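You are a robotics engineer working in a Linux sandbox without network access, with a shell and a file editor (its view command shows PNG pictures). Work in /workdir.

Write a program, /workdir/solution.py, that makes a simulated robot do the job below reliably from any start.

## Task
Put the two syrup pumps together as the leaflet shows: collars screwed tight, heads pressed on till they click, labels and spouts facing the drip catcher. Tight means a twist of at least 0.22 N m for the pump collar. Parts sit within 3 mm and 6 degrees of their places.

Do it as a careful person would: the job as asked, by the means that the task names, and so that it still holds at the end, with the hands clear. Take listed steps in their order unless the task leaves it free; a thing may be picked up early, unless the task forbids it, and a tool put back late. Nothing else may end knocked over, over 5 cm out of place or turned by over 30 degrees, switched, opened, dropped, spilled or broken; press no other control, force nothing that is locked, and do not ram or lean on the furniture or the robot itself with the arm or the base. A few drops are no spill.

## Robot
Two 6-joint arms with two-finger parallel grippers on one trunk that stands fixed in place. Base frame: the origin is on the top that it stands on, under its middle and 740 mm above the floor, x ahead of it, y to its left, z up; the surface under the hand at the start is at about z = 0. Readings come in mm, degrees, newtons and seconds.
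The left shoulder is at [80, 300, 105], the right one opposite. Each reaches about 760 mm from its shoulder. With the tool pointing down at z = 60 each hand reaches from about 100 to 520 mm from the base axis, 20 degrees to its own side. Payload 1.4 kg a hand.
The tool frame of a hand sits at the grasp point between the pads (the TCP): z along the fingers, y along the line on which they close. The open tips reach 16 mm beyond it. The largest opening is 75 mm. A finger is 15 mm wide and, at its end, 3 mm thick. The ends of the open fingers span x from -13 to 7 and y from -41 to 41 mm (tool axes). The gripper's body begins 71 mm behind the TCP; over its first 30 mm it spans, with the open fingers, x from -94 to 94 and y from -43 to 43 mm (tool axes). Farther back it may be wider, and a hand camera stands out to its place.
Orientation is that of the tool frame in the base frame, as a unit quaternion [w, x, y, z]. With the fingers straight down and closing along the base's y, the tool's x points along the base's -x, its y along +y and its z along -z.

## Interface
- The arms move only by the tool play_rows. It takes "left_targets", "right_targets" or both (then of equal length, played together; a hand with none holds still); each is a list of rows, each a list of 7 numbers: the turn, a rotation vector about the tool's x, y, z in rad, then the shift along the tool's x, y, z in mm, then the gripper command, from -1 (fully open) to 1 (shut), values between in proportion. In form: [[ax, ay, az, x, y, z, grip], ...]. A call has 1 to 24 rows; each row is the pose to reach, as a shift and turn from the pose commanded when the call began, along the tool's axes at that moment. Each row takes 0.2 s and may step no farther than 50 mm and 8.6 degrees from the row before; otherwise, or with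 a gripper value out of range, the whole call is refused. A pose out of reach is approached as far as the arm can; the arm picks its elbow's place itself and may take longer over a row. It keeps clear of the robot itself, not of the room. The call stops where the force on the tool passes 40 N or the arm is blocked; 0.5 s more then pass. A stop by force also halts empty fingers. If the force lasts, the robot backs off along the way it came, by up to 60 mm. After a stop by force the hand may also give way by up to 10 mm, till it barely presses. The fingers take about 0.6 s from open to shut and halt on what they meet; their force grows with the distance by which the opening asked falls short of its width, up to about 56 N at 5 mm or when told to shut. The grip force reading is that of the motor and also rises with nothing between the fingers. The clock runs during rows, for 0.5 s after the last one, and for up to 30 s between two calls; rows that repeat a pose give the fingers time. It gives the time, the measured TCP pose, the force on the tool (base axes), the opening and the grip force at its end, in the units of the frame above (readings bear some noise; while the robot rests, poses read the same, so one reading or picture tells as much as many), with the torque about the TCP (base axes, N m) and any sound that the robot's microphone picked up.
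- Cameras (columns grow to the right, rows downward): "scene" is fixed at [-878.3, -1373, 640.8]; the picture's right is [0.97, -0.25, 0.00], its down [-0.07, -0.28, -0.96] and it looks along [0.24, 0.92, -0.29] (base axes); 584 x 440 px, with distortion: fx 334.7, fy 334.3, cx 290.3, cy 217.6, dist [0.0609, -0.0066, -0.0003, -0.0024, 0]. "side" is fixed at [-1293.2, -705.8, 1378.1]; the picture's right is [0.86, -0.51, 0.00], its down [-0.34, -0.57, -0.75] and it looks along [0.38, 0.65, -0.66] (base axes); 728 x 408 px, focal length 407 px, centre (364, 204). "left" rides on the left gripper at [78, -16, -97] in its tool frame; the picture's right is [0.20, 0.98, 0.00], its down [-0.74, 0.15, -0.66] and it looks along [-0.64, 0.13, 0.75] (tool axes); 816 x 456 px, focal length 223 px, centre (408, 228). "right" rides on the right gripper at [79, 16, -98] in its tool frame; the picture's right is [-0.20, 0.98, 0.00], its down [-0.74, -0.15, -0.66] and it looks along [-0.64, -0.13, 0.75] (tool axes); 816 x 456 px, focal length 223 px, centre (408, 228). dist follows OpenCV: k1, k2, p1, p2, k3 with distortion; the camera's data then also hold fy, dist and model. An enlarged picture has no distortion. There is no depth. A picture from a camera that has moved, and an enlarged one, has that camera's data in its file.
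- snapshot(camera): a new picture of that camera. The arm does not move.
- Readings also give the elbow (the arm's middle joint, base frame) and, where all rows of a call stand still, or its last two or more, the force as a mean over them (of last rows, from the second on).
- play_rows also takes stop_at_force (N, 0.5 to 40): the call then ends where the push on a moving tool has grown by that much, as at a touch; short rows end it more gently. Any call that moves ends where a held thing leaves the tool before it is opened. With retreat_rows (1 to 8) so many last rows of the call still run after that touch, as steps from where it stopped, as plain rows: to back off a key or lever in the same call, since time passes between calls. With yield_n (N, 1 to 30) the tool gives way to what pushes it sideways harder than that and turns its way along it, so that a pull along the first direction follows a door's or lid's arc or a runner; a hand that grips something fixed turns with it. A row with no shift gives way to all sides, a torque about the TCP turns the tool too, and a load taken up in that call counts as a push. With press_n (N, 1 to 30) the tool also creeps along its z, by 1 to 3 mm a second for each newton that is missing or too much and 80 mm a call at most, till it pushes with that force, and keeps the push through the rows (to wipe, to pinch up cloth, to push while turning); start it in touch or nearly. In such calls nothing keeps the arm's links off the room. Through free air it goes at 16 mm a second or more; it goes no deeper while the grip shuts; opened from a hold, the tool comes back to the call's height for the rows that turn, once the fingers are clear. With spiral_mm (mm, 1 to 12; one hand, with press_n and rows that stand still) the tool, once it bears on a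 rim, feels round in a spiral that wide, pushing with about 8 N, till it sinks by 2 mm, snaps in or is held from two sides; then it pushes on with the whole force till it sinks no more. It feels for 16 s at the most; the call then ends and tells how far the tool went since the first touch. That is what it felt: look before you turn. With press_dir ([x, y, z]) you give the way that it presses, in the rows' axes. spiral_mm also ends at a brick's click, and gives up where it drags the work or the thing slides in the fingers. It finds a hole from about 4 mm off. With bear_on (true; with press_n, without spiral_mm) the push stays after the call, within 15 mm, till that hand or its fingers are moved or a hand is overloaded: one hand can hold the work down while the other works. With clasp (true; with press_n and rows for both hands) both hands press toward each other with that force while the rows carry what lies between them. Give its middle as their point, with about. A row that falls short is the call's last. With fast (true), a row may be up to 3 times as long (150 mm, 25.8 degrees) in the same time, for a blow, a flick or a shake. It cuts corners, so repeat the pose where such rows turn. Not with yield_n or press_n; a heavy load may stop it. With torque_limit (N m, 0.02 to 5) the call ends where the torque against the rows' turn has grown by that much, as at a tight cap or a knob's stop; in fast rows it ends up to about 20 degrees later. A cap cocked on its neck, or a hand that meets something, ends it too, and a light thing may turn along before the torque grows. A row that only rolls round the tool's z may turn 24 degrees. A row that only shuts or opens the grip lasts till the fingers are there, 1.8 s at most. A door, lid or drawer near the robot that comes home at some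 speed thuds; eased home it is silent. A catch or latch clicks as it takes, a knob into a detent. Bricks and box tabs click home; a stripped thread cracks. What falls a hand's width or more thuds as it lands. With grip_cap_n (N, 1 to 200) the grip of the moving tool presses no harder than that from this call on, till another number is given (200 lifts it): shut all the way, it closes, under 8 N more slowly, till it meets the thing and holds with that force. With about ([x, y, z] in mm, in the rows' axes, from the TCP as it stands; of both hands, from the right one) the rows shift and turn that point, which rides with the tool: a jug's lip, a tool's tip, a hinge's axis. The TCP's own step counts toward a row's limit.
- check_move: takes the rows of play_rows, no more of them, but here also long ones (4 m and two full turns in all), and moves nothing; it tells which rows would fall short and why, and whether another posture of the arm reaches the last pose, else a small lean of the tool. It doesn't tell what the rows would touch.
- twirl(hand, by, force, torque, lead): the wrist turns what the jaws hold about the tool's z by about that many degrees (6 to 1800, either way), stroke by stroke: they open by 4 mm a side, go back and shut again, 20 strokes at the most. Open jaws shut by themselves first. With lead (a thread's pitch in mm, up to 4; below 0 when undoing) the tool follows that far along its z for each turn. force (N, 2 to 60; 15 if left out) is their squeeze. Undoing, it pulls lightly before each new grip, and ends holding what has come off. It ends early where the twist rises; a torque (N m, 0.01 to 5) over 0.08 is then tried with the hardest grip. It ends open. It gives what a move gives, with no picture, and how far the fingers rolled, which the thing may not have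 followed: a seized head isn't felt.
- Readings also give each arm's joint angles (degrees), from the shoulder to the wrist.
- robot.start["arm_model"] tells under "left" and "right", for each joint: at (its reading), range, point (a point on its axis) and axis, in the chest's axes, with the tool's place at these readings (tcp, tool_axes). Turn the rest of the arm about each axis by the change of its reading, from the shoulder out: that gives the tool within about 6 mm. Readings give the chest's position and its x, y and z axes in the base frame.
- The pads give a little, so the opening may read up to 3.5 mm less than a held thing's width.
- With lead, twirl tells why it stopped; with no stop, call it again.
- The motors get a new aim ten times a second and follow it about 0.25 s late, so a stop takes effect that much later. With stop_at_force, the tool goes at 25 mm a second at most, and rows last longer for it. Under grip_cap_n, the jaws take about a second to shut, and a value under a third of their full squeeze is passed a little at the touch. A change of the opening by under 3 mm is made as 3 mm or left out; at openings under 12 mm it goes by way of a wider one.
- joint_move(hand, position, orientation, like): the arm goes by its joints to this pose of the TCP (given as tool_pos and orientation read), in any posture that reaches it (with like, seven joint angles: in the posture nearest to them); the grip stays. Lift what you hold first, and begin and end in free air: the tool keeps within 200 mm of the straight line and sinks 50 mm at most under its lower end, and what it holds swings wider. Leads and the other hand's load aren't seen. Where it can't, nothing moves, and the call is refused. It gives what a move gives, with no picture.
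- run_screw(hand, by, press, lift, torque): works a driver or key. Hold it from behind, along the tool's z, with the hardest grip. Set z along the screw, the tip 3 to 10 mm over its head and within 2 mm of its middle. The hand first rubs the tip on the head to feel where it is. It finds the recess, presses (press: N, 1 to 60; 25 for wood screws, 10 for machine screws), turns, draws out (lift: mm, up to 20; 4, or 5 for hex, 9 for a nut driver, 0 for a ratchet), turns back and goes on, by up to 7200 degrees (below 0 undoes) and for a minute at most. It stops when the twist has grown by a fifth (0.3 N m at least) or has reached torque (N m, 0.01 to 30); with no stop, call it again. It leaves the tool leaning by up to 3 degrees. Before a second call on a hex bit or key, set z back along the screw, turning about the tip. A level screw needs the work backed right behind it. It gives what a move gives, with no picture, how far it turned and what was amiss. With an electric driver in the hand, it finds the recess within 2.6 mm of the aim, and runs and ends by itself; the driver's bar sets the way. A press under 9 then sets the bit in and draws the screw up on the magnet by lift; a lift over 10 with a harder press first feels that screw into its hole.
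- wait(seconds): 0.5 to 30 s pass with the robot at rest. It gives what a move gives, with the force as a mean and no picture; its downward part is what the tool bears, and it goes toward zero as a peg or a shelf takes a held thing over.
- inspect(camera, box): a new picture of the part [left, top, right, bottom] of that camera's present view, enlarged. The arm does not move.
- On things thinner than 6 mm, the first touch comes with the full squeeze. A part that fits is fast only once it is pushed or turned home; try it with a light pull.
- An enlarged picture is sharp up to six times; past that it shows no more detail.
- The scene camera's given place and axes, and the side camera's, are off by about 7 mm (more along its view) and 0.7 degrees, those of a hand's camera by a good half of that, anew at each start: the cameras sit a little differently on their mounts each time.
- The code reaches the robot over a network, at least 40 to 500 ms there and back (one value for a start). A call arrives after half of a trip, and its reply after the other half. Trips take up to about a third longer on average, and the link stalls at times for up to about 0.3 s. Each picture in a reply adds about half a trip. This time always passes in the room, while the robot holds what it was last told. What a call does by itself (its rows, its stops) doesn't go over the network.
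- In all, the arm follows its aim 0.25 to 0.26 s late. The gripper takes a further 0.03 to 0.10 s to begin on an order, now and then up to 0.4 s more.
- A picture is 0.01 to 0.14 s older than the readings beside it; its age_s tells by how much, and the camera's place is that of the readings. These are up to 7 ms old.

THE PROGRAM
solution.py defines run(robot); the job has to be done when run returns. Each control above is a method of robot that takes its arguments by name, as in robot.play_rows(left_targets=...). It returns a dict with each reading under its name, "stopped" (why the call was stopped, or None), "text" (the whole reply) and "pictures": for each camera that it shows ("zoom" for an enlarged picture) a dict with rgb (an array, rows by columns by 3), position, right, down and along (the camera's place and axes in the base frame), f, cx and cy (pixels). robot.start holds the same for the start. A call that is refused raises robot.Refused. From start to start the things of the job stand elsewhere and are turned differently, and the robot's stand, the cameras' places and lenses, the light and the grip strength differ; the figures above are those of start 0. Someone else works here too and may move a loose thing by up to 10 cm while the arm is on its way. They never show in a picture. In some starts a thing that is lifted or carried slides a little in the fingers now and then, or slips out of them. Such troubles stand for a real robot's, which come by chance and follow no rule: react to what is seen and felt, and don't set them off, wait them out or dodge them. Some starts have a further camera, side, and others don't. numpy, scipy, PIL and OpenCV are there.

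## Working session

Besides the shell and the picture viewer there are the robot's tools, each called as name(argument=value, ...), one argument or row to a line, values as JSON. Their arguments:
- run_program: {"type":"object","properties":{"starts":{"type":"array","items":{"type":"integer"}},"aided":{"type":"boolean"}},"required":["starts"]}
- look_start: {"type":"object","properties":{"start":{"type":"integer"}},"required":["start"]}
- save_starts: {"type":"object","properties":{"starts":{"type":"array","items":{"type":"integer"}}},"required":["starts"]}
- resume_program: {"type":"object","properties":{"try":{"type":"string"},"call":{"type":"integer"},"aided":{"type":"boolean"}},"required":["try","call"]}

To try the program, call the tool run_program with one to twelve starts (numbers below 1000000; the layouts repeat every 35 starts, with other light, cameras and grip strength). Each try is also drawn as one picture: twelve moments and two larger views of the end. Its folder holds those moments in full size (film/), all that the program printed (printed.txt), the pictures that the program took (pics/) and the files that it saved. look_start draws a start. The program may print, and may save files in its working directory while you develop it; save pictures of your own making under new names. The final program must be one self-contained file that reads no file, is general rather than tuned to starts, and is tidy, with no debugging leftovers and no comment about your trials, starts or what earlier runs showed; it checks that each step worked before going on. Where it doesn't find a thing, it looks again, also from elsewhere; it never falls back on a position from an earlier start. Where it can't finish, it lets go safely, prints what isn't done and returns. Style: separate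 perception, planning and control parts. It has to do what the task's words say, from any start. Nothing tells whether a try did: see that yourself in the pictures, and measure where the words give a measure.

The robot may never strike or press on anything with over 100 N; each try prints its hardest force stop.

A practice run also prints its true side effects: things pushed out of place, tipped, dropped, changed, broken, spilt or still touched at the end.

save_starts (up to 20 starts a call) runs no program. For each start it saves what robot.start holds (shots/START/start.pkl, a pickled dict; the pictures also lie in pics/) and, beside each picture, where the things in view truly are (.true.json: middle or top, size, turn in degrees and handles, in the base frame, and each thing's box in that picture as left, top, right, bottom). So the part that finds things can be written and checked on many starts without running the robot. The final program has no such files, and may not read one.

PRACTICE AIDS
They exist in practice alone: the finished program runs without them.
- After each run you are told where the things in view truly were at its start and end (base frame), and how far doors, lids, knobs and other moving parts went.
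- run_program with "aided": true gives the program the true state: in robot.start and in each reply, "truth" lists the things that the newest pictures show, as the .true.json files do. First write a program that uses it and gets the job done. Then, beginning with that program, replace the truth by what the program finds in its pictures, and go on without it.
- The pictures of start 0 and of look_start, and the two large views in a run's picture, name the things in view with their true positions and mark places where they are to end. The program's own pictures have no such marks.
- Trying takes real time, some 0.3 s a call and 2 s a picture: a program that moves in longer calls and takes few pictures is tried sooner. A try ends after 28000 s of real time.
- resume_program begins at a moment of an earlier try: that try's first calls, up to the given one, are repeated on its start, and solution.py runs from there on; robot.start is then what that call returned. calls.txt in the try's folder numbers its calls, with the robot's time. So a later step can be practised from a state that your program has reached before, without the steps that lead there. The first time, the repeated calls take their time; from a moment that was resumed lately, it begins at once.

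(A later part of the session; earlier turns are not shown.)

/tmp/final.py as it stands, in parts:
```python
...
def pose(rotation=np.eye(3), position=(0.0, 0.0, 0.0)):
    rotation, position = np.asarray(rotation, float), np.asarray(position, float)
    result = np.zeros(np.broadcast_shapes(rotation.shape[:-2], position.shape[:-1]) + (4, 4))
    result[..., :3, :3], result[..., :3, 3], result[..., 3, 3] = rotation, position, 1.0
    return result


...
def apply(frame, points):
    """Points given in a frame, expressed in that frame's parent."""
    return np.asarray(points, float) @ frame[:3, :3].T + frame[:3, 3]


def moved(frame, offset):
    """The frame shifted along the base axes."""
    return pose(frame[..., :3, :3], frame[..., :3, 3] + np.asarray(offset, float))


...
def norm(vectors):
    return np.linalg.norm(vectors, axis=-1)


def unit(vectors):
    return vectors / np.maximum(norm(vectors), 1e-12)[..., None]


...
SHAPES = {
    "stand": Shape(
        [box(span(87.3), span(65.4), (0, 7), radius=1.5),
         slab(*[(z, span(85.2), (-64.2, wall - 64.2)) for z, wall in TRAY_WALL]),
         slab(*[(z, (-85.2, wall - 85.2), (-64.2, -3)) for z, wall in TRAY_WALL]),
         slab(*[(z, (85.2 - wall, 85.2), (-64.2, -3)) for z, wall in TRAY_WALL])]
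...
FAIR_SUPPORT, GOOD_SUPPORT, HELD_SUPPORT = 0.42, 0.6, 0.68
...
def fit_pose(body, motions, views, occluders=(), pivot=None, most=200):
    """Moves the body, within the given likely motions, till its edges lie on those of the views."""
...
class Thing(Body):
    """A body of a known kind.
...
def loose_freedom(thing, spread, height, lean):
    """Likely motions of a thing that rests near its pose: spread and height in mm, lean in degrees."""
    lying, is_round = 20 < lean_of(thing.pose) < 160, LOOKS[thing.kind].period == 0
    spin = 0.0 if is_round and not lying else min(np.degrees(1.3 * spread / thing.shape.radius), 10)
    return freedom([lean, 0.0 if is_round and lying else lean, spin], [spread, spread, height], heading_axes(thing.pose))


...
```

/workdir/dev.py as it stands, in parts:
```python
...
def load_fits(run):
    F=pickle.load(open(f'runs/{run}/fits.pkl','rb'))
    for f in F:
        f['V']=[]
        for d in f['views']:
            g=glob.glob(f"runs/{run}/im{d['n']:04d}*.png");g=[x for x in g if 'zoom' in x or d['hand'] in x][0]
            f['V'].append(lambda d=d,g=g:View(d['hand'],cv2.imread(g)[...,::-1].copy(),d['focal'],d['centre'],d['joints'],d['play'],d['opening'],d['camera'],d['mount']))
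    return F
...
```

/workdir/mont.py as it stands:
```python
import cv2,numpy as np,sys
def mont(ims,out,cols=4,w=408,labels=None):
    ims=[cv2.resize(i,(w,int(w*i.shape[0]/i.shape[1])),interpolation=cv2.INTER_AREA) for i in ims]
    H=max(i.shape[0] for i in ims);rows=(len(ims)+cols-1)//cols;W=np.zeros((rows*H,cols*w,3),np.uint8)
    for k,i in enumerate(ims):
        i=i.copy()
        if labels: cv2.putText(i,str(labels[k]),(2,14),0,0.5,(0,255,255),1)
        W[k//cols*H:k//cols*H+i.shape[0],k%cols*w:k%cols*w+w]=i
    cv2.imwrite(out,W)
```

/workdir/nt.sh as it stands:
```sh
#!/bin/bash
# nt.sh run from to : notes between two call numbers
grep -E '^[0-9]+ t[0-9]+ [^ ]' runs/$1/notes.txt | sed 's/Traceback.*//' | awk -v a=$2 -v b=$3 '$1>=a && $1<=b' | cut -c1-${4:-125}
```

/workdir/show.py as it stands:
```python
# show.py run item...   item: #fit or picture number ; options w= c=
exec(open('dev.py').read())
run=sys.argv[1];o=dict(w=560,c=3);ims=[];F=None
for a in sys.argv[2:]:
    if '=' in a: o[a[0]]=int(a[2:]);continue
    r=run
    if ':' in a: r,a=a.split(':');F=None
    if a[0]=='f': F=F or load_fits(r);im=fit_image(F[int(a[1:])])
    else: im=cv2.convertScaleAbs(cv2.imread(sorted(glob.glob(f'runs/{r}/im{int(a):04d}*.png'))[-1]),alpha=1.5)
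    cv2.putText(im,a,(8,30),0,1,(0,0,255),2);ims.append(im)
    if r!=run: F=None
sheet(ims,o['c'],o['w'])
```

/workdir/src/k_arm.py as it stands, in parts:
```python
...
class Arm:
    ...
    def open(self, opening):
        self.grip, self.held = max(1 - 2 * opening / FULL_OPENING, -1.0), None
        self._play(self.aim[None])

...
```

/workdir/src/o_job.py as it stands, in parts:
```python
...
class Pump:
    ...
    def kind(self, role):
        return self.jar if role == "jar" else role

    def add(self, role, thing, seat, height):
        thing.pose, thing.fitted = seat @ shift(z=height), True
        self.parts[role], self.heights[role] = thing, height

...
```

View /workdir/pics/a.png

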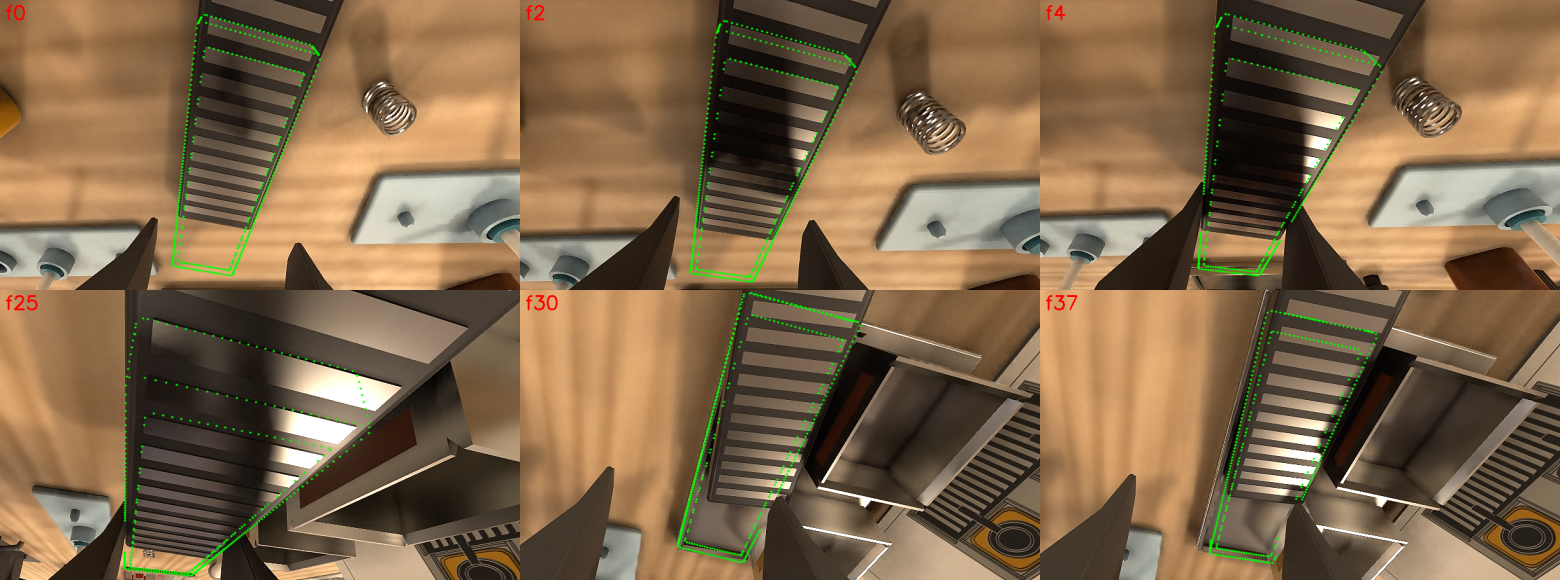

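```bash
cd /workdir && cat src/d_fitting.py | sed -n '1,9p;33,160p'; cat dev.py | head -50; grep "measure stand" runs/035_start123/notes.txt | head -8 | cut -c1-110
```

```text
# ======================================================================================
# Perception: measuring a pose by the edges in pictures
# ======================================================================================

RANDOM = np.random.default_rng(0)
FAIR_SUPPORT, GOOD_SUPPORT, HELD_SUPPORT = 0.42, 0.6, 0.68


@dataclass


def smoothed(view, step):
    octave = int(max(np.round(np.log2(step)), 0))
    if octave not in view.cache:
        view.cache[octave] = cv2.GaussianBlur(view.rgb, (0, 0), 0.7 * 2 ** octave)
    return view.cache[octave].astype(np.float32)


def edges_across(view, pixels, across, step, count=5):
    """Offsets (pixels) and strengths of the clearest picture edges along lines across the given points."""
    ticks, along = np.arange(-18, 19) * step, across[:, ::-1] * (1, -1)
    picture = smoothed(view, step)
    line = pixels[:, None] + ticks[:, None] * across[:, None]
    colours = np.array([cv2.remap(picture, (line + k * 1.6 * max(step, 1) * along[:, None]).astype(np.float32), None,
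                                  cv2.INTER_LINEAR, borderMode=cv2.BORDER_REPLICATE) for k in (-1, 0, 1)])
    slopes = (colours[:, :, 2:] - colours[:, :, :-2]) / min(step, 1)
    slope = norm(slopes.mean(0))
    clarity = slope * (slope / (norm(slopes).mean(0) + 1e-6)) ** 2 / (colours[1, :, 1:-1].mean(-1) + 50)
    before, here, after = slope[:, :-2], slope[:, 1:-1], slope[:, 2:]
    strengths = np.where((here > before) & (here >= after), 1 - 1 / (1 + (clarity[:, 1:-1] / 0.09) ** 2), 0)
    offsets = ticks[2:-2] + step * np.clip((before - after) / (2 * (before + after - 2 * here) - 1e-6), -1, 1)
    best = np.argsort(-strengths * (1 - 0.3 * np.abs(ticks[2:-2]) / ticks[-1]), axis=1)[:, :count]
    return np.take_along_axis(offsets, best, 1), np.take_along_axis(strengths, best, 1)


def visible_edges(view, body, occluders, most):
    """Edge points of the body that the view should show: places, pixels, pixel normals and pixels per mm."""
    scale = view.focal / max(view.project(body.middle)[1], 60.0)
    points, ways = body.shape.edges(apply(inverse(body.pose), view.eye), 3.0 / scale)
    points, ways = apply(body.pose, points), ways @ body.pose[:3, :3].T
    pixels, depth = view.project(points)
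    along = view.project(points + ways)[0] - pixels
    keep = np.flatnonzero(view.inside(pixels, depth, 4.0) & (norm(along) > 0.15 * view.focal / np.maximum(depth, 1)))
    keep = keep[::len(keep) // (2 * most) + 1]
    for other, margin in [(other, 0.5) for other in view.own_hand()] + [(body, -0.35)] + [
            (other, -0.35) for other in occluders]:
        keep = keep[~other.hides(points[keep], view.eye, margin)]
    return points[keep], pixels[keep], unit(along[keep])[:, ::-1] * (1, -1), view.focal / depth[keep]


def edge_clues(view, body, pivot, motions, share, occluders, most):
    """For the body's edge points: pixels moved per motion, nearby picture edges, and the noise to expect."""
    points, pixels, across, scale = visible_edges(view, body, occluders, most)
    if len(points) < 6:
        return None
    travel = np.cross(np.radians(motions[:3].T)[:, None], points - pivot) + motions[3:].T[:, None]
    rates = ((view.project(points + 0.01 * travel)[0] - pixels) * across).sum(-1).T / 0.01
    step = max(0.6, (2.5 * share * np.percentile(norm(rates), 90) + 3) / 16)
    offsets, strengths = edges_across(view, pixels, across, step)
    noise = np.maximum(np.hypot(0.55, 0.2 * scale), 0.7 * step)
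    return rates / noise[:, None], offsets / noise[:, None], strengths, np.full(len(points), 1 / (2 + len(points) / 40))


def best_state(state, share, rates, offsets, strengths, weights):
    """The motion, near the given one, that lays most edge points on picture edges."""
    strengths = strengths / (1 + 0.15 * strengths.sum(1, keepdims=True))

    def matches(steps, width):
        misses = offsets - (steps @ rates.T)[..., None]
        return misses, strengths * np.exp(-0.5 * (misses / width) ** 2)

    def scores(steps, likeness):
        return np.log(0.12 + likeness) @ weights - 0.5 * ((state + steps) ** 2).sum(1)

    ticks = np.arange(-30.0, 31.0)
    table = (strengths[:, None] * np.exp(-0.5 * ((offsets[:, None] - ticks[:, None]) / 2.0) ** 2)).sum(-1)
    steps = RANDOM.normal(size=(int(40 + 900 * share), len(state))) * share * 1.1
    steps[0] = 0
    cells = np.clip(np.round(steps @ rates.T).astype(int) + 30, 0, 60)
    steps = steps[np.argsort(-scores(steps, table[np.arange(len(table)), cells]))[:int(6 + 20 * share)]]
    products = (rates[:, :, None] * rates[:, None]).reshape(len(rates), -1)
    for width in (2.5, 2.0, 2.0, 1.5, 1.5, 1.2, 1.0, 1.0, 1.0, 1.0):
        misses, likeness = matches(steps, width)
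        pull = likeness / (0.12 + likeness.sum(-1, keepdims=True)) * weights[:, None] / width ** 2
        stiffness = (pull.sum(-1) @ products).reshape(-1, len(state), len(state)) + np.eye(len(state))
        force = (pull * misses).sum(-1) @ rates - state - steps
        steps = steps + 1.4 * np.linalg.solve(stiffness, force[..., None])[..., 0]
    return state + steps[np.argmax(scores(steps, matches(steps, 1.0)[1].sum(-1)))]


def fit_pose(body, motions, views, occluders=(), pivot=None, most=200):
    """Moves the body, within the given likely motions, till its edges lie on those of the views."""
    pivot = body.middle if pivot is None else pivot
    occluders = [other for other in occluders if norm(other.middle - body.middle) < other.shape.radius + 260]
    doubt = (np.radians(norm(motions[:3].T)) * body.shape.radius + norm(motions[3:].T)).max()
    shares = [1.0] + [0.3 ** k for k in range(1, 5) if doubt * 0.3 ** (k - 1) > 0.8] + [0.0]
    state = np.zeros(motions.shape[1])
    for share in shares:
        trial = Body(body.shape, displaced(body.pose, pivot, motions @ state))
        clues = [edge_clues(view, trial, pivot, motions, share, occluders, most) for view in views]
        if not any(clues):
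            return Fit(body.pose, 0.0, 0)
        rates, offsets, strengths, weights = (np.concatenate(part) for part in zip(*filter(None, clues)))
        before, state = state, best_state(state, share, rates, offsets, strengths, weights)
    misses = offsets - (rates @ (state - before))[:, None]
    shown = (strengths * np.exp(-0.5 * (misses / 1.3) ** 2)).max(1)
    return Fit(displaced(body.pose, pivot, motions @ state), float(np.average(shown, weights=weights)), len(shown))


def wire_contrast(view, frames):
    """For poses of a spring: how clearly the view shows both edges of the wire of its middle turns."""
    turns = np.linspace(-3.5, 3.5, 98)
    wire = np.column_stack([turn(2, 360 * turns)[:, :2, 0] * COIL_RADIUS, SPRING_TOP / 2 + COIL_PITCH * turns])
    pixels, depth = view.project(wire @ frames[:, :3, :3].transpose(0, 2, 1) + frames[:, None, :3, 3])
    across = unit(np.gradient(pixels, axis=1))[..., ::-1] * (1, -1) * (view.focal / depth)[..., None]
    picture, contrast = np.log(smoothed(view, 1) + 30), 0.0
    for edge in (-WIRE_RADIUS, WIRE_RADIUS):
        before, after = (cv2.remap(picture, np.float32(pixels + across * (edge + step)), None, cv2.INTER_LINEAR,
                                   borderMode=cv2.BORDER_REPLICATE) for step in (-0.17, 0.17))
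        contrast += np.minimum(norm(after - before), 0.5).mean(1)
    return contrast


def fit_coil(fit, view, lean):
    """A spring's fit corrected by the spacing of its turns, which tells its distance, and judged by how they show."""
    middle = apply(fit.pose, UP * SPRING_TOP / 2)
    sight = unit(middle - view.eye)
    side = unit(np.cross(fit.pose[:3, 2], sight))
    motions = freedom([lean, 0.0, 1.0], [0.4, 0.0, 7.0], np.column_stack([side, np.cross(sight, side), sight]))
    states = RANDOM.uniform(-1, 1, (5000, 5))
    for spread in np.geomspace(0.15, 0.01, 9):
        frames = displaced(fit.pose, middle, states[:, 1:] @ motions.T) @ pose(turn(2, 180 * states[:, 0]))
        scores = wire_contrast(view, frames) - 0.004 * (states[:, 1:] ** 2).sum(1)
        best = np.argsort(-scores)[:20]
        states = np.repeat(states[best], 20, 0) + RANDOM.normal(size=(400, 5)) * spread * (0.5, 1, 2, 2, 1)
    frame = frames[best[0]] @ pose(turn(2, -yaw_of(inverse(fit.pose) @ frames[best[0]])))
    return Fit(frame, 0.17 * fit.support + 0.95 * scores.max(), fit.seen)
import glob,pickle,sys,os,time,json
for _f in sorted(glob.glob('/workdir/src/[a-z]_*.py')): exec(compile(open(_f).read(),_f,'exec'))
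np.set_printoptions(precision=2,suppress=True,linewidth=170)
from mont import mont
def unquat(q): return Rotation.from_quat([q[1],q[2],q[3],q[0]]).as_matrix()
def old_views(run):
    L=pickle.load(open(f'runs/{run}/log.pkl','rb'));V=[];play={h:0 for h in HANDS};last={h:0.4 for h in HANDS}
    for e in L:
        if e['kind']=='play':
            h=e['hand'];q=e['r'][h+'_joint angles'][0];play[h]=np.clip(play[h]-(q-last[h])/0.1,-1,1);last[h]=q;continue
        h=e['hand'];p=list(e['r']['pics'].values())[0]
        T=pose(Rotation.from_matrix(np.c_[p['right'],p['down'],p['along']]).as_matrix(),p['position'])
        v=View(h,cv2.imread(f"runs/{run}/im{e['n']:04d}.png")[...,::-1].copy(),p['f'],np.array([p['cx'],p['cy']])-0.5,joint_angles(h,T@inverse(CAMERA_MOUNT[h])),play[h],75.,T)
        v.n=e['n'];v.kind=e['kind'];V.append(v)
    return V
def cal_views(run):
    D,M=pickle.load(open(f'pics/cal_{run}.pkl','rb'));V=[]
    for d in D:
        v=View(d['hand'],d['rgb'],d['focal'],d['centre'],d['joints'],d['play'],75.,d['camera']);v.mount=ArmModel(v.hand,M[v.hand]).mount();v.n=d['n'];v.kind=d['kind'];v.good=d['good'];V.append(v)
    return V
def truth0(run):
    L=pickle.load(open(f'runs/{run}/log.pkl','rb'));out={}
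    for e in L:
        for t in e['r'].get('truth',[]): out[(t['name'],tuple(t['centre']))]=t
    return list(out.values())
def rectify(v,O,ex,ey,xr,yr,s=8,grid=10,gain=1.6):
    X,Y=np.meshgrid(np.arange(xr[0],xr[1],1/s),np.arange(yr[1],yr[0],-1/s));P=np.array(O)+X[...,None]*ex+Y[...,None]*ey
    uv,_=v.project(P);im=cv2.convertScaleAbs(cv2.remap(v.rgb,uv.astype('f4'),None,cv2.INTER_CUBIC)[...,::-1].copy(),alpha=gain)
    for x in range(int(np.ceil(xr[0]/grid))*grid,int(xr[1]),grid):
        for y in range(int(np.ceil(yr[0]/grid))*grid,int(yr[1])+1,grid): cv2.circle(im,(int((x-xr[0])*s),int((yr[1]-y)*s)),1,(0,255,0) if x and y else (0,0,255),-1)
    return im
def best_views(V,X,n=6,rad=0,key=None):
    c=[]
    for v in V:
        uv,d=v.project(np.array(X,float));r=rad*v.focal/max(d,1)
        if v.kind=='zoom' and v.good and v.inside(uv,d,r+2): c.append((key(v) if key else -v.focal/d,v))
    return [v for _,v in sorted(c,key=lambda a:a[0])[:n]]
def draw(im,v,body,col=(0,255,0),others=(),sp=1,rad=0):
    eye=v.camera[:3,3];P,_=body.shape.edges(apply(inverse(body.pose),eye),sp);P=apply(body.pose,P)
    h=body.hides(P,eye,-0.35)
    for o in others: h|=o.hides(P,eye,0)
    uv,d=v.project(P[~h])
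    for u in uv[v.inside(uv,d)]:
        if rad: cv2.circle(im,(int(round(u[0])),int(round(u[1]))),rad,col,-1)
        else: im[int(round(u[1])),int(round(u[0]))]=col
    return im
def bgr(v,gain=1.4): return cv2.convertScaleAbs(v.rgb[...,::-1].copy(),alpha=gain)
KIND={'syrup stand':'stand','drip catcher':'catcher','brown sugar jar':'brown jar','honey jar':'honey jar','pump barrel':'barrel','pump spring':'spring','pump plunger':'plunger','pump collar':'collar','pump head':'head','parts drainer':'drainer'}
def truth_body(t):
    k=KIND.get(t['name'])
55 t126 #16 measure stand s0.25 n148 d[ 0.2 -0.2  0.5 -2.4 -1.4 -0.3] at [388.5 100.7  -0.3]
55 t126 #17 measure stand s0.28 n145 d[-0.  -0.1 -0.1 -3.4 -2.3  0.5] at [387.5  99.8   0.5]
57 t129 #18 measure stand s0.17 n185 d[-0.2  0.2  0.8  0.9  0.3 -0.6] at [391.7 102.3  -0.6]
57 t129 #19 measure stand s0.21 n184 d[-0.  -0.3  1.8 -0.6  1.9 -0.3] at [390.4 104.   -0.3]
60 t134 #20 measure stand s0.23 n191 d[ 0.1 -0.1 -0.4 -3.  -2.1  0.7] at [387.9 100.1   0.7]
60 t134 #21 measure stand s0.26 n190 d[-0.1  0.  -0.1 -3.1 -2.1  1. ] at [387.7 100.    1. ]
101 t194 #42 measure stand s0.85 n98 d[ 0.2  0.1 -0.1 -2.5 -1.5  0.3] at [393.5 160.5   0.6]
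106 t197 #44 measure stand s0.84 n99 d[-0.   0.1 -0.  -0.8  0.1  0.3] at [392.6 160.5   1. ]
```

```bash
cd /workdir && export OMP_NUM_THREADS=1 && grep -n "def load_fits" -A14 dev.py | cut -c1-260; grep -n "def likeliest" -A10 src/*.py | cut -d- -f3-; cat > stale.py <<'P'
exec(open('dev.py').read())
import collections
rng=np.random.default_rng(1);R=collections.defaultdict(list)
for d in sorted(glob.glob('runs/027_*'))[::2]+sorted(glob.glob('runs/035_*'))[1::3]:
    F=load_fits(d[5:]);done=set()
    for f in F:
        if f['text']!='measure' or f['kind'] in done or f['support']<0.6 or f['kind']=='spring': continue
        done.add(f['kind']);V=fit_views(f) if 'fit_views' in globals() else f['views']
        if isinstance(V[0],dict): V=[mkview(d[5:],v) for v in V]
        T=Thing(SHAPES[f['kind']],f['pose'],f['kind']);O=[Thing(SHAPES[k],p,k) for k,p in f['others']]
        for dist in (12,20,30,45,60):
            for ax in (0,1,2):
                w=T.pose[:3,ax]*(1,1,0)
                if norm(w)<0.7: continue
                for s in (1,-1):
                    G=replace(T,pose=moved(T.pose,unit(w)*s*dist));fits=[]
                    for L in (1,2.5):
                        fits.append(fit_pose(G,loose_freedom(G,3*L,2*L**.5,(2 if T.kind in('barrel','plunger') else .4)*L),V,O))
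                        if fits[0].support>GOOD_SUPPORT: break
                    b=max(fits,key=lambda x:x.support)
                    if norm(apply(b.pose,T.shape.middle)-T.middle)>5 and b.seen>60: R[T.kind.split()[-1],dist].append(round(b.support,2))
for k,v in sorted(R.items()): print(k,len(v),'shown',sum(x>FAIR_SUPPORT for x in v),sorted(v)[-5:])
P
grep -n "^def " dev.py | cut -c1-60 | tail -8
```

```text
102:def load_fits(run):
103-    F=pickle.load(open(f'runs/{run}/fits.pkl','rb'))
104-    for f in F:
105-        f['V']=[]
106-        for d in f['views']:
107-            g=glob.glob(f"runs/{run}/im{d['n']:04d}*.png");g=[x for x in g if 'zoom' in x or d['hand'] in x][0]
108-            f['V'].append(lambda d=d,g=g:View(d['hand'],cv2.imread(g)[...,::-1].copy(),d['focal'],d['centre'],d['joints'],d['play'],d['opening'],d['camera'],d['mount']))
109-    return F
110-def fit_image(f,k=0,pose_=None,gain=1.5):
111-    v=f['V'][k]();b=Body(SHAPES[f['kind']],f['pose'] if pose_ is None else pose_);im=bgr(v,gain)
112-    P,px,_,_=visible_edges(v,b,[Body(SHAPES[k],p) for k,p in f['others'] if norm(p[:3,3]-b.pose[:3,3])<300],400)
113-    for u in px: cv2.circle(im,(int(round(u[0]*8)),int(round(u[1]*8))),9,(0,255,0),-1,cv2.LINE_AA,3)
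114-    return im
115-def sheet(ims,cols=2,w=680,out='pics/a.png'):
116-    ims=[cv2.resize(i,(w,int(w*456/816)),interpolation=cv2.INTER_AREA) for i in ims];ims+=[ims[0]*0]*(-len(ims)%cols)
src/f_scene.py:54:def likeliest(thing, fits, view, lean):
    """The fit to believe, of a first one and some bolder ones. A spring seen from its side is judged by its turns."""
    favour = 0.03
    if thing.kind == "spring" and abs(unit(thing.middle - view.eye) @ thing.pose[:3, 2]) < 0.8:
        fits, favour = [fit_coil(fit, view, lean) for fit in fits], 0.01
    return max(fits, key=lambda fit: (fit.shown, fit.support + favour * (fit is fits[0])))


def overlap(first, second):
    """How deep the first body reaches into the second, taken without its hollows."""
    if norm(first.middle - second.middle) > first.shape.radius + second.shape.radius:
115:def sheet(ims,cols=2,w=680,out='pics/a.png'):
118:def view_of(run,d):
121:def orbit(kind):
130:def upright_crop(v,b,size=(400,560),pad=1.08,gain=1.6):
135:def grid(ims,cols,out='pics/a.png'):
137:def load_state(path):
140:def lags(run):
150:def wide_views(run,k=0):
```

```bash
cd /workdir && export OMP_NUM_THREADS=1 && sed -i "s/;V=fit_views.*/;V=[g() for g in f['V']]/; /isinstance(V\[0\]/d" stale.py && time timeout 570 python3 stale.py
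```

```text
('barrel', 20) 15 shown 3 [0.41, 0.41, 0.43, 0.44, 0.6]
('barrel', 30) 36 shown 0 [0.39, 0.4, 0.41, 0.42, 0.42]
('barrel', 45) 36 shown 0 [0.27, 0.3, 0.31, 0.31, 0.32]
('barrel', 60) 36 shown 0 [0.3, 0.32, 0.32, 0.32, 0.36]
('catcher', 12) 16 shown 16 [0.66, 0.66, 0.67, 0.68, 0.72]
('catcher', 20) 18 shown 18 [0.67, 0.68, 0.68, 0.73, 0.75]
('catcher', 30) 28 shown 19 [0.67, 0.68, 0.68, 0.69, 0.77]
('catcher', 45) 36 shown 21 [0.68, 0.68, 0.69, 0.71, 0.71]
('catcher', 60) 36 shown 22 [0.65, 0.67, 0.67, 0.67, 0.67]
('collar', 20) 2 shown 0 [0.2, 0.31]
('collar', 30) 25 shown 0 [0.27, 0.28, 0.29, 0.37, 0.42]
('collar', 45) 32 shown 3 [0.35, 0.39, 0.43, 0.46, 0.46]
('collar', 60) 32 shown 2 [0.31, 0.32, 0.34, 0.46, 0.48]
('head', 20) 13 shown 0 [0.25, 0.27, 0.28, 0.28, 0.33]
('head', 30) 32 shown 0 [0.25, 0.27, 0.3, 0.33, 0.33]
('head', 45) 32 shown 0 [0.26, 0.26, 0.27, 0.29, 0.35]
('head', 60) 30 shown 1 [0.26, 0.27, 0.29, 0.39, 0.54]
('jar', 20) 3 shown 2 [0.42, 0.49, 0.55]
('jar', 30) 59 shown 6 [0.48, 0.48, 0.52, 0.53, 0.55]
('jar', 45) 72 shown 13 [0.5, 0.51, 0.52, 0.55, 0.56]
('jar', 60) 71 shown 10 [0.5, 0.51, 0.52, 0.56, 0.59]
('plunger', 12) 5 shown 4 [0.35, 0.55, 0.61, 0.64, 0.65]
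('plunger', 20) 21 shown 8 [0.46, 0.54, 0.59, 0.62, 0.63]
('plunger', 30) 32 shown 2 [0.35, 0.39, 0.41, 0.43, 0.56]
('plunger', 45) 32 shown 0 [0.28, 0.29, 0.34, 0.37, 0.42]
('plunger', 60) 32 shown 0 [0.3, 0.34, 0.35, 0.37, 0.38]
('stand', 20) 8 shown 6 [0.45, 0.46, 0.47, 0.48, 0.48]
('stand', 30) 36 shown 4 [0.42, 0.43, 0.43, 0.46, 0.5]
('stand', 45) 35 shown 0 [0.36, 0.36, 0.36, 0.37, 0.4]
('stand', 60) 35 shown 2 [0.4, 0.4, 0.42, 0.43, 0.43]
real	1m47.034s
user	1m45.481s
sys	0m0.456s
```

```bash
cd /workdir && export OMP_NUM_THREADS=1 && python3 - <<'P'
import glob,re,collections,numpy as np
S=collections.defaultdict(list)
for f in glob.glob('runs/02[67]_*/notes.txt')+glob.glob('runs/035_*/notes.txt'):
    call=None;want=None
    for l in open(f):
        m=re.match(r'\d+ t\d+ move ([a-z ]+) (left|right)',l)
        if m: want=m[1];call=None
        m=re.match(r'(\d+) t\d+ #\d+ measure ([a-z ]+) s(\S+) n(\d+)',l)
        if m and m[2]==want:
            if call is None: call=m[1];S[want.split()[-1]].append([0,f[5:8]+f[14:17]+':'+call])
            if call==m[1]: e=S[want.split()[-1]][-1];e[0]=max(e[0],float(m[3]))
        if m and m[2]=='stand' and int(m[4])>60: S['stand'].append([float(m[3]),f[14:17]+':'+m[1]])
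for k,v in sorted(S.items()):
    v=sorted(x for x in v if x[0]>0.42);print(k,len(v),' '.join('%.2f(%s)'%tuple(x) for x in v[:6]))
P
./nt.sh 035_start124 325 350 130 | grep -v lower; sed -n 8,34p src/f_scene.py; grep -n "def _add" -A14 src/f_scene.py | cut -d- -f2-; grep -n "def update" -A28 src/f_scene.py | cut -d- -f2-
```

```text
barrel 82 0.70(027111:238) 0.73(035121:359) 0.74(027107:232) 0.74(027107:298) 0.74(027108:290) 0.74(035140:254)
catcher 31 0.48(035117:43) 0.70(035123:91) 0.73(027108:44) 0.74(027106:43) 0.74(027111:44) 0.74(035123:44)
collar 43 0.80(027108:578) 0.81(035119:606) 0.82(027108:794) 0.82(035150:649) 0.83(027112:610) 0.83(035123:607)
head 65 0.71(027108:1112) 0.75(035117:1105) 0.75(035118:1229) 0.76(035118:1167) 0.77(035119:1069) 0.77(035121:1172)
jar 76 0.57(027107:115) 0.63(027114:163) 0.63(035121:135) 0.65(027106:113) 0.65(035118:238) 0.66(027106:142)
plunger 60 0.59(027111:484) 0.62(035140:536) 0.63(02673/:528) 0.63(027108:463) 0.65(035118:656) 0.67(027108:526)
spring 64 0.54(02681/:541) 0.55(02676/:576) 0.56(02670/:861) 0.56(02681/:518) 0.57(02680/:440) 0.59(02677/:536)
stand 228 0.47(150:187) 0.51(150:187) 0.55(121:157) 0.56(121:149) 0.56(121:149) 0.56(121:157)
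328 t575 #53 measure barrel s0.80 n55 d[ 0.1 -0.4 -0.  -0.7 -0.1 -0.9] at [447.1 150.   22.5]
328 t575 rests barrel [   0.5   -0.1 -150.    -0.3   -0.    -0.9]
328 t575 CHECKPOINT 4
328 t575 STEP 5 fit the barrel of the honey jar
328 t575 move barrel left tilt 90 final True
333 t590 #54 measure barrel s0.86 n161 d[ 0.1 -0.   0.1 -0.6  0.1 -0.6] at [254.4 445.1  11.1]
336 t594 #55 measure barrel s0.81 n156 d[ 0.2 -0.1 -0.1  0.3 -0.1 -0.2] at [254.6 445.   10.7]
343 t605 gripped 31.4 of 32.4 miss 1.9
345 t607 #56 held barrel s0.80 n142 d[-0.  -0.6  0.1  0.1  0.1 -0.6] at [254.4 445.3  34.9]
346 t610 SETBACK the barrel slipped out of the fingers~~~~^^^^^^^^^^^^^^^^^^^^^^^^^^^^^^^^^^^
347 t611 SOUND heard: thud

@dataclass(eq=False)
class Thing(Body):
    """A body of a known kind.

    fitted: it has reached its place in the assembly. label_known: its frame has the label on the -y side.
    unproven: it was found in a search for things lying any way up, and no close-up has shown it since.
    """
    kind: str
    fitted: bool = False
    label_known: bool = False
    unproven: bool = False

    @property
    def is_tumbled(self):
        return abs(lean_of(self.pose) - LOOKS[self.kind].tilts[0]) > 10

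    @property
    def is_standing_jar(self):
        return self.kind in JARS and not self.is_tumbled


def heading_axes(frame):
    """Axes whose z is vertical and whose x is the level direction across the frame's z."""
    across = np.cross(UP, frame[:3, 2]) if 20 < lean_of(frame) < 160 else frame[:3, 0] * (1, 1, 0)
    return np.column_stack([unit(across), np.cross(UP, unit(across)), UP])

147:    def _add(self, found):
        """Takes in a thing that was found, as one that had been lost if there is one of its kind."""
        for thing in [thing for thing in self.lost if thing.kind == found.kind][:1]:
            self.lost.remove(thing)
            self.move(thing, found.pose)
            found, thing.label_known, thing.unproven = thing, False, found.unproven
        self.things.append(found)
        if self.clutter:
            local = Body(found.shape, inverse(self.clutter.pose) @ found.pose)
            self.clutter.shape = self.clutter.shape.without([local])

    def evidence(self, views, area=WORK_AREA):
        evidence = Evidence(views, self.of("leaflet", *JARS), area)
        for thing in self.things:
            evidence.explain(thing)
233:    def update(self, views, area):
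        """Brings what is known of an area up to date with new views."""
        doubted = [thing for thing in self.of(*list(LOOKS)[1:]) if not thing.fitted
                   and (np.clip(thing.middle[:2], *area) == thing.middle[:2]).all() and self._is_gone(thing, views)]
        for thing in doubted:
            self.forget(thing)
        note('doubted %s' % [thing.kind for thing in doubted])
        self.take_stock(list(LOOKS)[1:], views, area, any_way_up=True)
        for thing in doubted:
            if thing in self.lost and self._has_room(thing, self.things):
                self.lost.remove(thing)
                self.things.append(thing)
        for jar in self.of(*JARS):
            self.face_label(jar, views)
        self.unsure = []

    def face_label(self, jar, views):
        """Turns a jar's frame so that the label is on its -y side; tells whether that side is known."""
        if not jar.label_known:
            seen, labelled = label_votes(jar, views, self.others(jar)).T
            scores = np.minimum(seen, 1.5) * (labelled / (seen + 1e-6) - 0.45)
            second, first = np.argsort(scores)[-2:]
            note('label %s %s %s' % (jar.kind, seen, labelled))
            if scores[first] - scores[second] > 0.3:
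                jar.pose, jar.label_known = jar.pose @ pose(turn(2, 90 * first)), True
        return jar.label_known

    def table_level(self, views):
        """How high some views place the feet of the known things."""
```

```bash
cd /workdir && export OMP_NUM_THREADS=1 && python3 - <<'P'
import pickle,numpy as np
np.set_printoptions(precision=0,suppress=True,linewidth=200)
from scipy.spatial.transform import Rotation as R
for run,c in (('035_start124',346),('035_start121',303),('027_start114',145)):
    L=pickle.load(open(f'runs/{run}/log.pkl','rb'));print(run)
    for n,name,kw,d in L:
        if c-4<=n<=c and name=='play_rows':
            rows=np.array(kw.get('left_targets') or kw.get('right_targets'))
            print(n,'t',d['time'],np.array(d['left_tool_pos']),len(rows),'steps',np.linalg.norm(np.diff(np.vstack([np.zeros(3),rows[:,3:6]]),axis=0),axis=1)[:10],d['left_opening'],d.get('heard'))
P
```

```text
035_start124
342 t 603.3 [319. 531.  21.] 3 steps [1. 0. 0.] 48.3 None
343 t 605.1 [320. 531.  23.] 1 steps [0.] 31.4 None
344 t 607.1 [320. 531.  47.] 6 steps [7. 7. 7. 7. 0. 0.] 31.4 None
346 t 610.1 [406. 500. 135.] 17 steps [21. 21. 21. 21. 21. 21. 21. 21. 21. 21.] 15.0 None
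035_start121
299 t 494.7 [532.  31.  56.] 3 steps [2. 0. 0.] 48.5 None
301 t 496.8 [539.  28.  29.] 6 steps [7. 7. 7. 7. 0. 0.] 48.5 None
302 t 498.6 [539.  28.  24.] 1 steps [0.] 31.5 None
303 t 500.9 [539.  29.  45.] 5 steps [6. 7. 7. 0. 0.] 0.0 None
027_start114
141 t 291.4 [192. 128. 112.] 6 steps [7. 7. 7. 7. 0. 0.] 72.1 None
142 t 293.6 [192. 128. 111.] 1 steps [0.] 55.6 None
143 t 295.6 [191. 130. 132.] 6 steps [6. 6. 6. 6. 0. 0.] 55.6 None
145 t 299.2 [260.  88. 172.] 15 steps [20. 21. 21. 21. 21. 21. 21. 21. 21. 21.] 0.0 None
```

View /workdir/runs/035_start124/film.png

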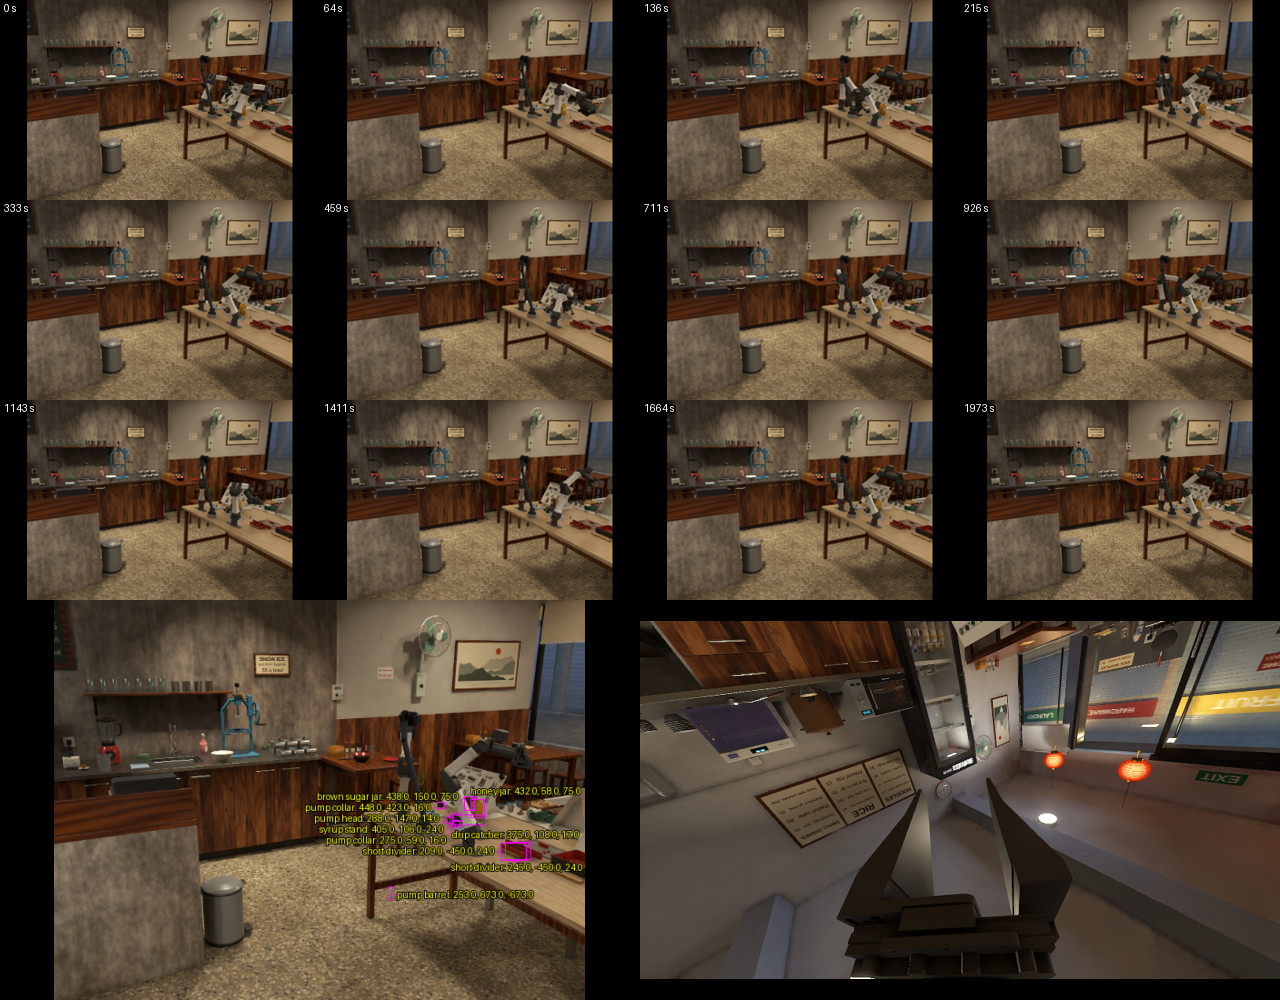

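```bash
cd /workdir && export OMP_NUM_THREADS=1 && g=$(grep -m1 "held barrel" runs/035_start120/notes.txt | sed 's/.*#//; s/ .*//'); ls runs/035_start124/im03[45]* | tr '\n' ' '; python3 show.py 035_start124 f56 035_start120:f$g f54 $(ls runs/035_start124/im035* | head -3 | sed 's/.*im0//; s/[a-z.]*$//') w=520 c=3; grep -n "HOLDS = " -B14 -A14 src/h_grasps.py | cut -d- -f2- | cut -c1-150
```

```text
runs/035_start124/im0345zoom.png runs/035_start124/im0351left.png runs/035_start124/im0353left.png runs/035_start124/im0355left.png runs/035_start124/im0357left.png runs/035_start124/im0359zoom.png     The pads' middle is at least at height, and the fingertips reach down to lowest at most. The hand
    comes from any of the turns about the frame's z, tilted from that axis by any of the tilts.
    """
    width: float
    height: float
    lowest: float
    turns: tuple = ALL_ROUND
    tilts: tuple = ALL_TILTS
    offsets: tuple = (0,)
    cost: float = 0.0
    for_fitting: bool = True
    frame: np.ndarray = field(default_factory=pose)


30, 100, 10)),
             Hold(32.2, 0, 121, tilts=range(-30, 100, 10), cost=1.2),
             Hold(56, 72, 0, (0, 90, 180, 270), range(40, 140, 10), cost=0.3, for_fitting=False)]
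32:HOLDS = {
    "catcher": [Hold(53.2, 8, 3.5, (0, 180), range(-30, 50, 10), (-20, 0, 20)),
                Hold(53.2, 8, 3.5, (0, 180), range(-30, 50, 10), (-40, 40), cost=0.5),
                Hold(53.2, 8, 3.5, (0, 180), range(-60, 60, 10), (-62, 62), cost=2.0, for_fitting=False)],
    "brown jar": JAR_HOLDS,
    "honey jar": JAR_HOLDS,
    "barrel": [Hold(32.4, 119.5, 0, tilts=range(-180, 180, 5), offsets=(0, -4)),
               *(Hold(22, height, 0, offsets=(0, -4), cost=1.0, for_fitting=False) for height in (68, 80, 95))],
    "spring": [Hold(14, 0, 14, offsets=(0, -3)), Hold(14, 0, 14, offsets=(-6,), cost=1.5)],
    "plunger": [Hold(8, 0, 50, offsets=(0, -3)), Hold(8, 0, 50, offsets=(-6,), cost=1.5),
                Hold(15.8, 10, 0, offsets=(0, -3), cost=1.0, for_fitting=False)],
    "collar": [Hold(42, 16, 10)],
    "head": [Hold(28, 20, 11, range(0, 360, 10)),
             Hold(18, 4, 0, cost=1.0, for_fitting=False),
             Hold(7.1, 35, 0, tilts=range(40, 140, 10), offsets=(0, -4), cost=1.5, for_fitting=False, frame=SPOUT.frame)],
```

View /workdir/pics/a.png

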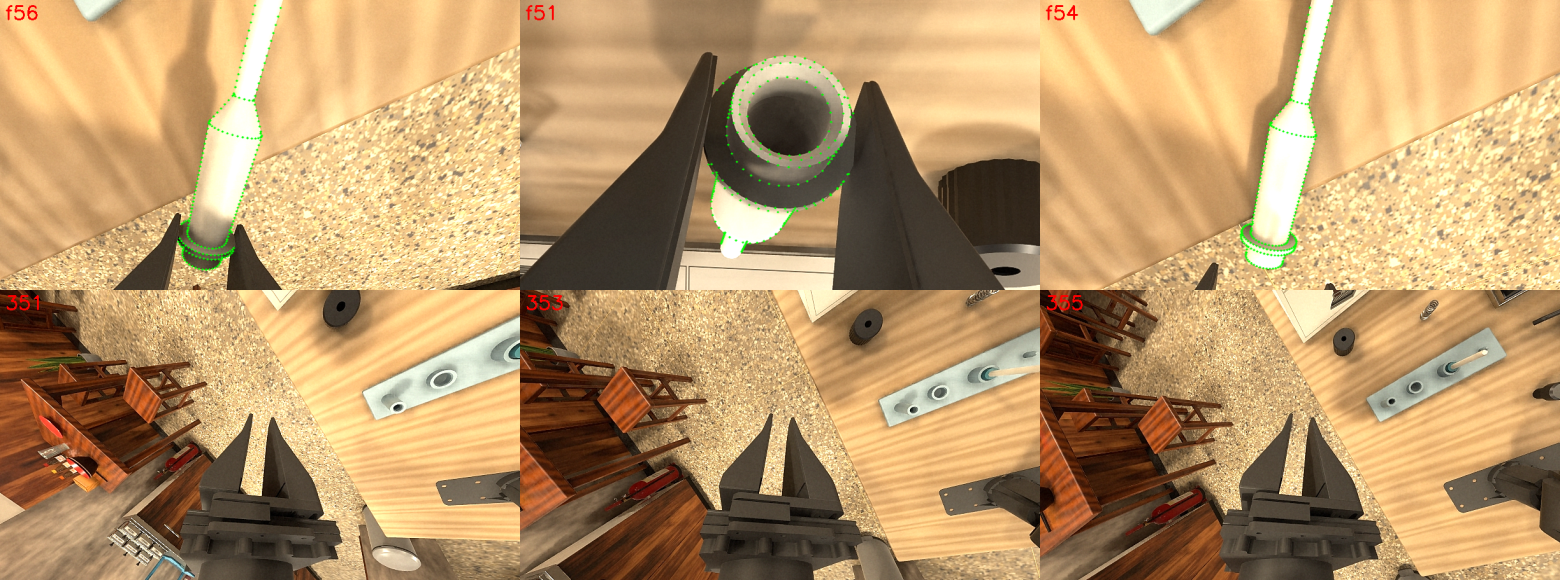

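```bash
cd /workdir && export OMP_NUM_THREADS=1 && cat > edge.py <<'P'
import pickle,numpy as np,glob,json,sys
np.set_printoptions(precision=0,suppress=True,linewidth=200)
from scipy.spatial.transform import Rotation as R
def cover(k):
    for f in glob.glob(f'shots/{k}/pics/*.true.json'):
        for t in json.load(open(f))['things']:
            if t['name']=='rice box cover': return t['centre']
for d in sum((sorted(glob.glob(f'runs/{r}_*')) for r in sys.argv[1:]),[]):
    k=int(d.split('start')[1])%35;c=cover(k)
    if c is None: continue
    L=pickle.load(open(d+'/log.pkl','rb'));prev=L[0][3];P=[]
    for n,name,kw,r in L[1:]:
        if name!='play_rows': continue
        h='left' if 'left_targets' in kw else 'right';rows=np.array(kw[h+'_targets'])
        if rows[0,6]>0.9 and 5<prev[h+'_opening'] and abs(prev[h+'_opening']-r[h+'_opening'])<20:
            w,x,y,z=prev[h+'_orientation'];P+=[(n,*p) for p in R.from_quat([x,y,z,w]).apply(rows[:,3:6])+prev[h+'_tool_pos']]
        prev=r
    P=np.array(P);e=c[1]+1000-P[:,2];near=P[:,1]-(c[0]-413)
    ex=pickle.load(open(d+'/state_0.pkl','rb'))['extent']
    print(d[-3:],'edge y',c[1]+1000,'extent',ex.ravel(),'min gap %.0f z %.0f, rows<100: %d'%(e.min(),P[e.argmin(),3],(e<100).sum()),'| near %.0f z %.0f rows<100: %d'%(near.min(),P[near.argmin(),3],(near<100).sum()))
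P
python3 edge.py 027 035; grep -n "extent" src/*.py | cut -c1-170
```

```text
105 edge y 500.0 extent [ 120. -317.  520.  282.] min gap 205 z 114, rows<100: 0 | near 58 z 59 rows<100: 9
108 edge y 450.0 extent [ 120. -249.  520.  333.] min gap 132 z 63, rows<100: 0 | near 139 z 35 rows<100: 0
109 edge y 850.0 extent [120.   0. 520. 736.] min gap 102 z 27, rows<100: 0 | near 84 z 38 rows<100: 7
110 edge y 650.0 extent [120. -95. 520. 594.] min gap 54 z 39, rows<100: 56 | near 124 z 116 rows<100: 0
112 edge y 600.0 extent [ 120. -215.  520.  518.] min gap 61 z 29, rows<100: 20 | near 134 z 59 rows<100: 0
113 edge y 650.0 extent [ 120. -153.  520.  561.] min gap 90 z 36, rows<100: 6 | near 100 z 32 rows<100: 0
115 edge y 550.0 extent [ 120. -219.  520.  464.] min gap 92 z 27, rows<100: 6 | near 124 z 35 rows<100: 0
116 edge y 650.0 extent [ 120. -139.  520.  549.] min gap 65 z 34, rows<100: 9 | near 134 z 31 rows<100: 0
117 edge y 550.0 extent [ 120. -272.  520.  482.] min gap 69 z 34, rows<100: 44 | near 171 z 105 rows<100: 0
119 edge y 600.0 extent [ 120. -148.  520.  444.] min gap 117 z 78, rows<100: 0 | near 110 z 41 rows<100: 0
121 edge y 750.0 extent [120.  -4. 520. 629.] min gap 115 z 89, rows<100: 0 | near 136 z 115 rows<100: 0
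122 edge y 650.0 extent [ 120. -155.  520.  516.] min gap 130 z 35, rows<100: 0 | near 107 z 33 rows<100: 0
123 edge y 550.0 extent [ 120. -369.  520.  497.] min gap 68 z 28, rows<100: 8 | near 169 z 30 rows<100: 0
124 edge y 550.0 extent [ 120. -221.  520.  498.] min gap 19 z 30, rows<100: 55 | near 113 z 28 rows<100: 0
140 edge y 500.0 extent [ 120. -314.  520.  279.] min gap 205 z 114, rows<100: 0 | near 58 z 59 rows<100: 9
150 edge y 550.0 extent [ 120. -221.  520.  465.] min gap 75 z 27, rows<100: 15 | near 126 z 36 rows<100: 0
src/f_scene.py:117:        self.clutter, self.extent = None, None
src/f_scene.py:270:        self.extent = np.array([[120, places[:, 1].min()], [min(places[:, 0].max(), 520), places[:, 1].max()]])
src/h_grasps.py:219:        kind, (low, high) = self.thing.kind, self.scene.extent
src/l_rig.py:147:        for y in np.linspace(*self.scene.extent[:, 1], count):
```

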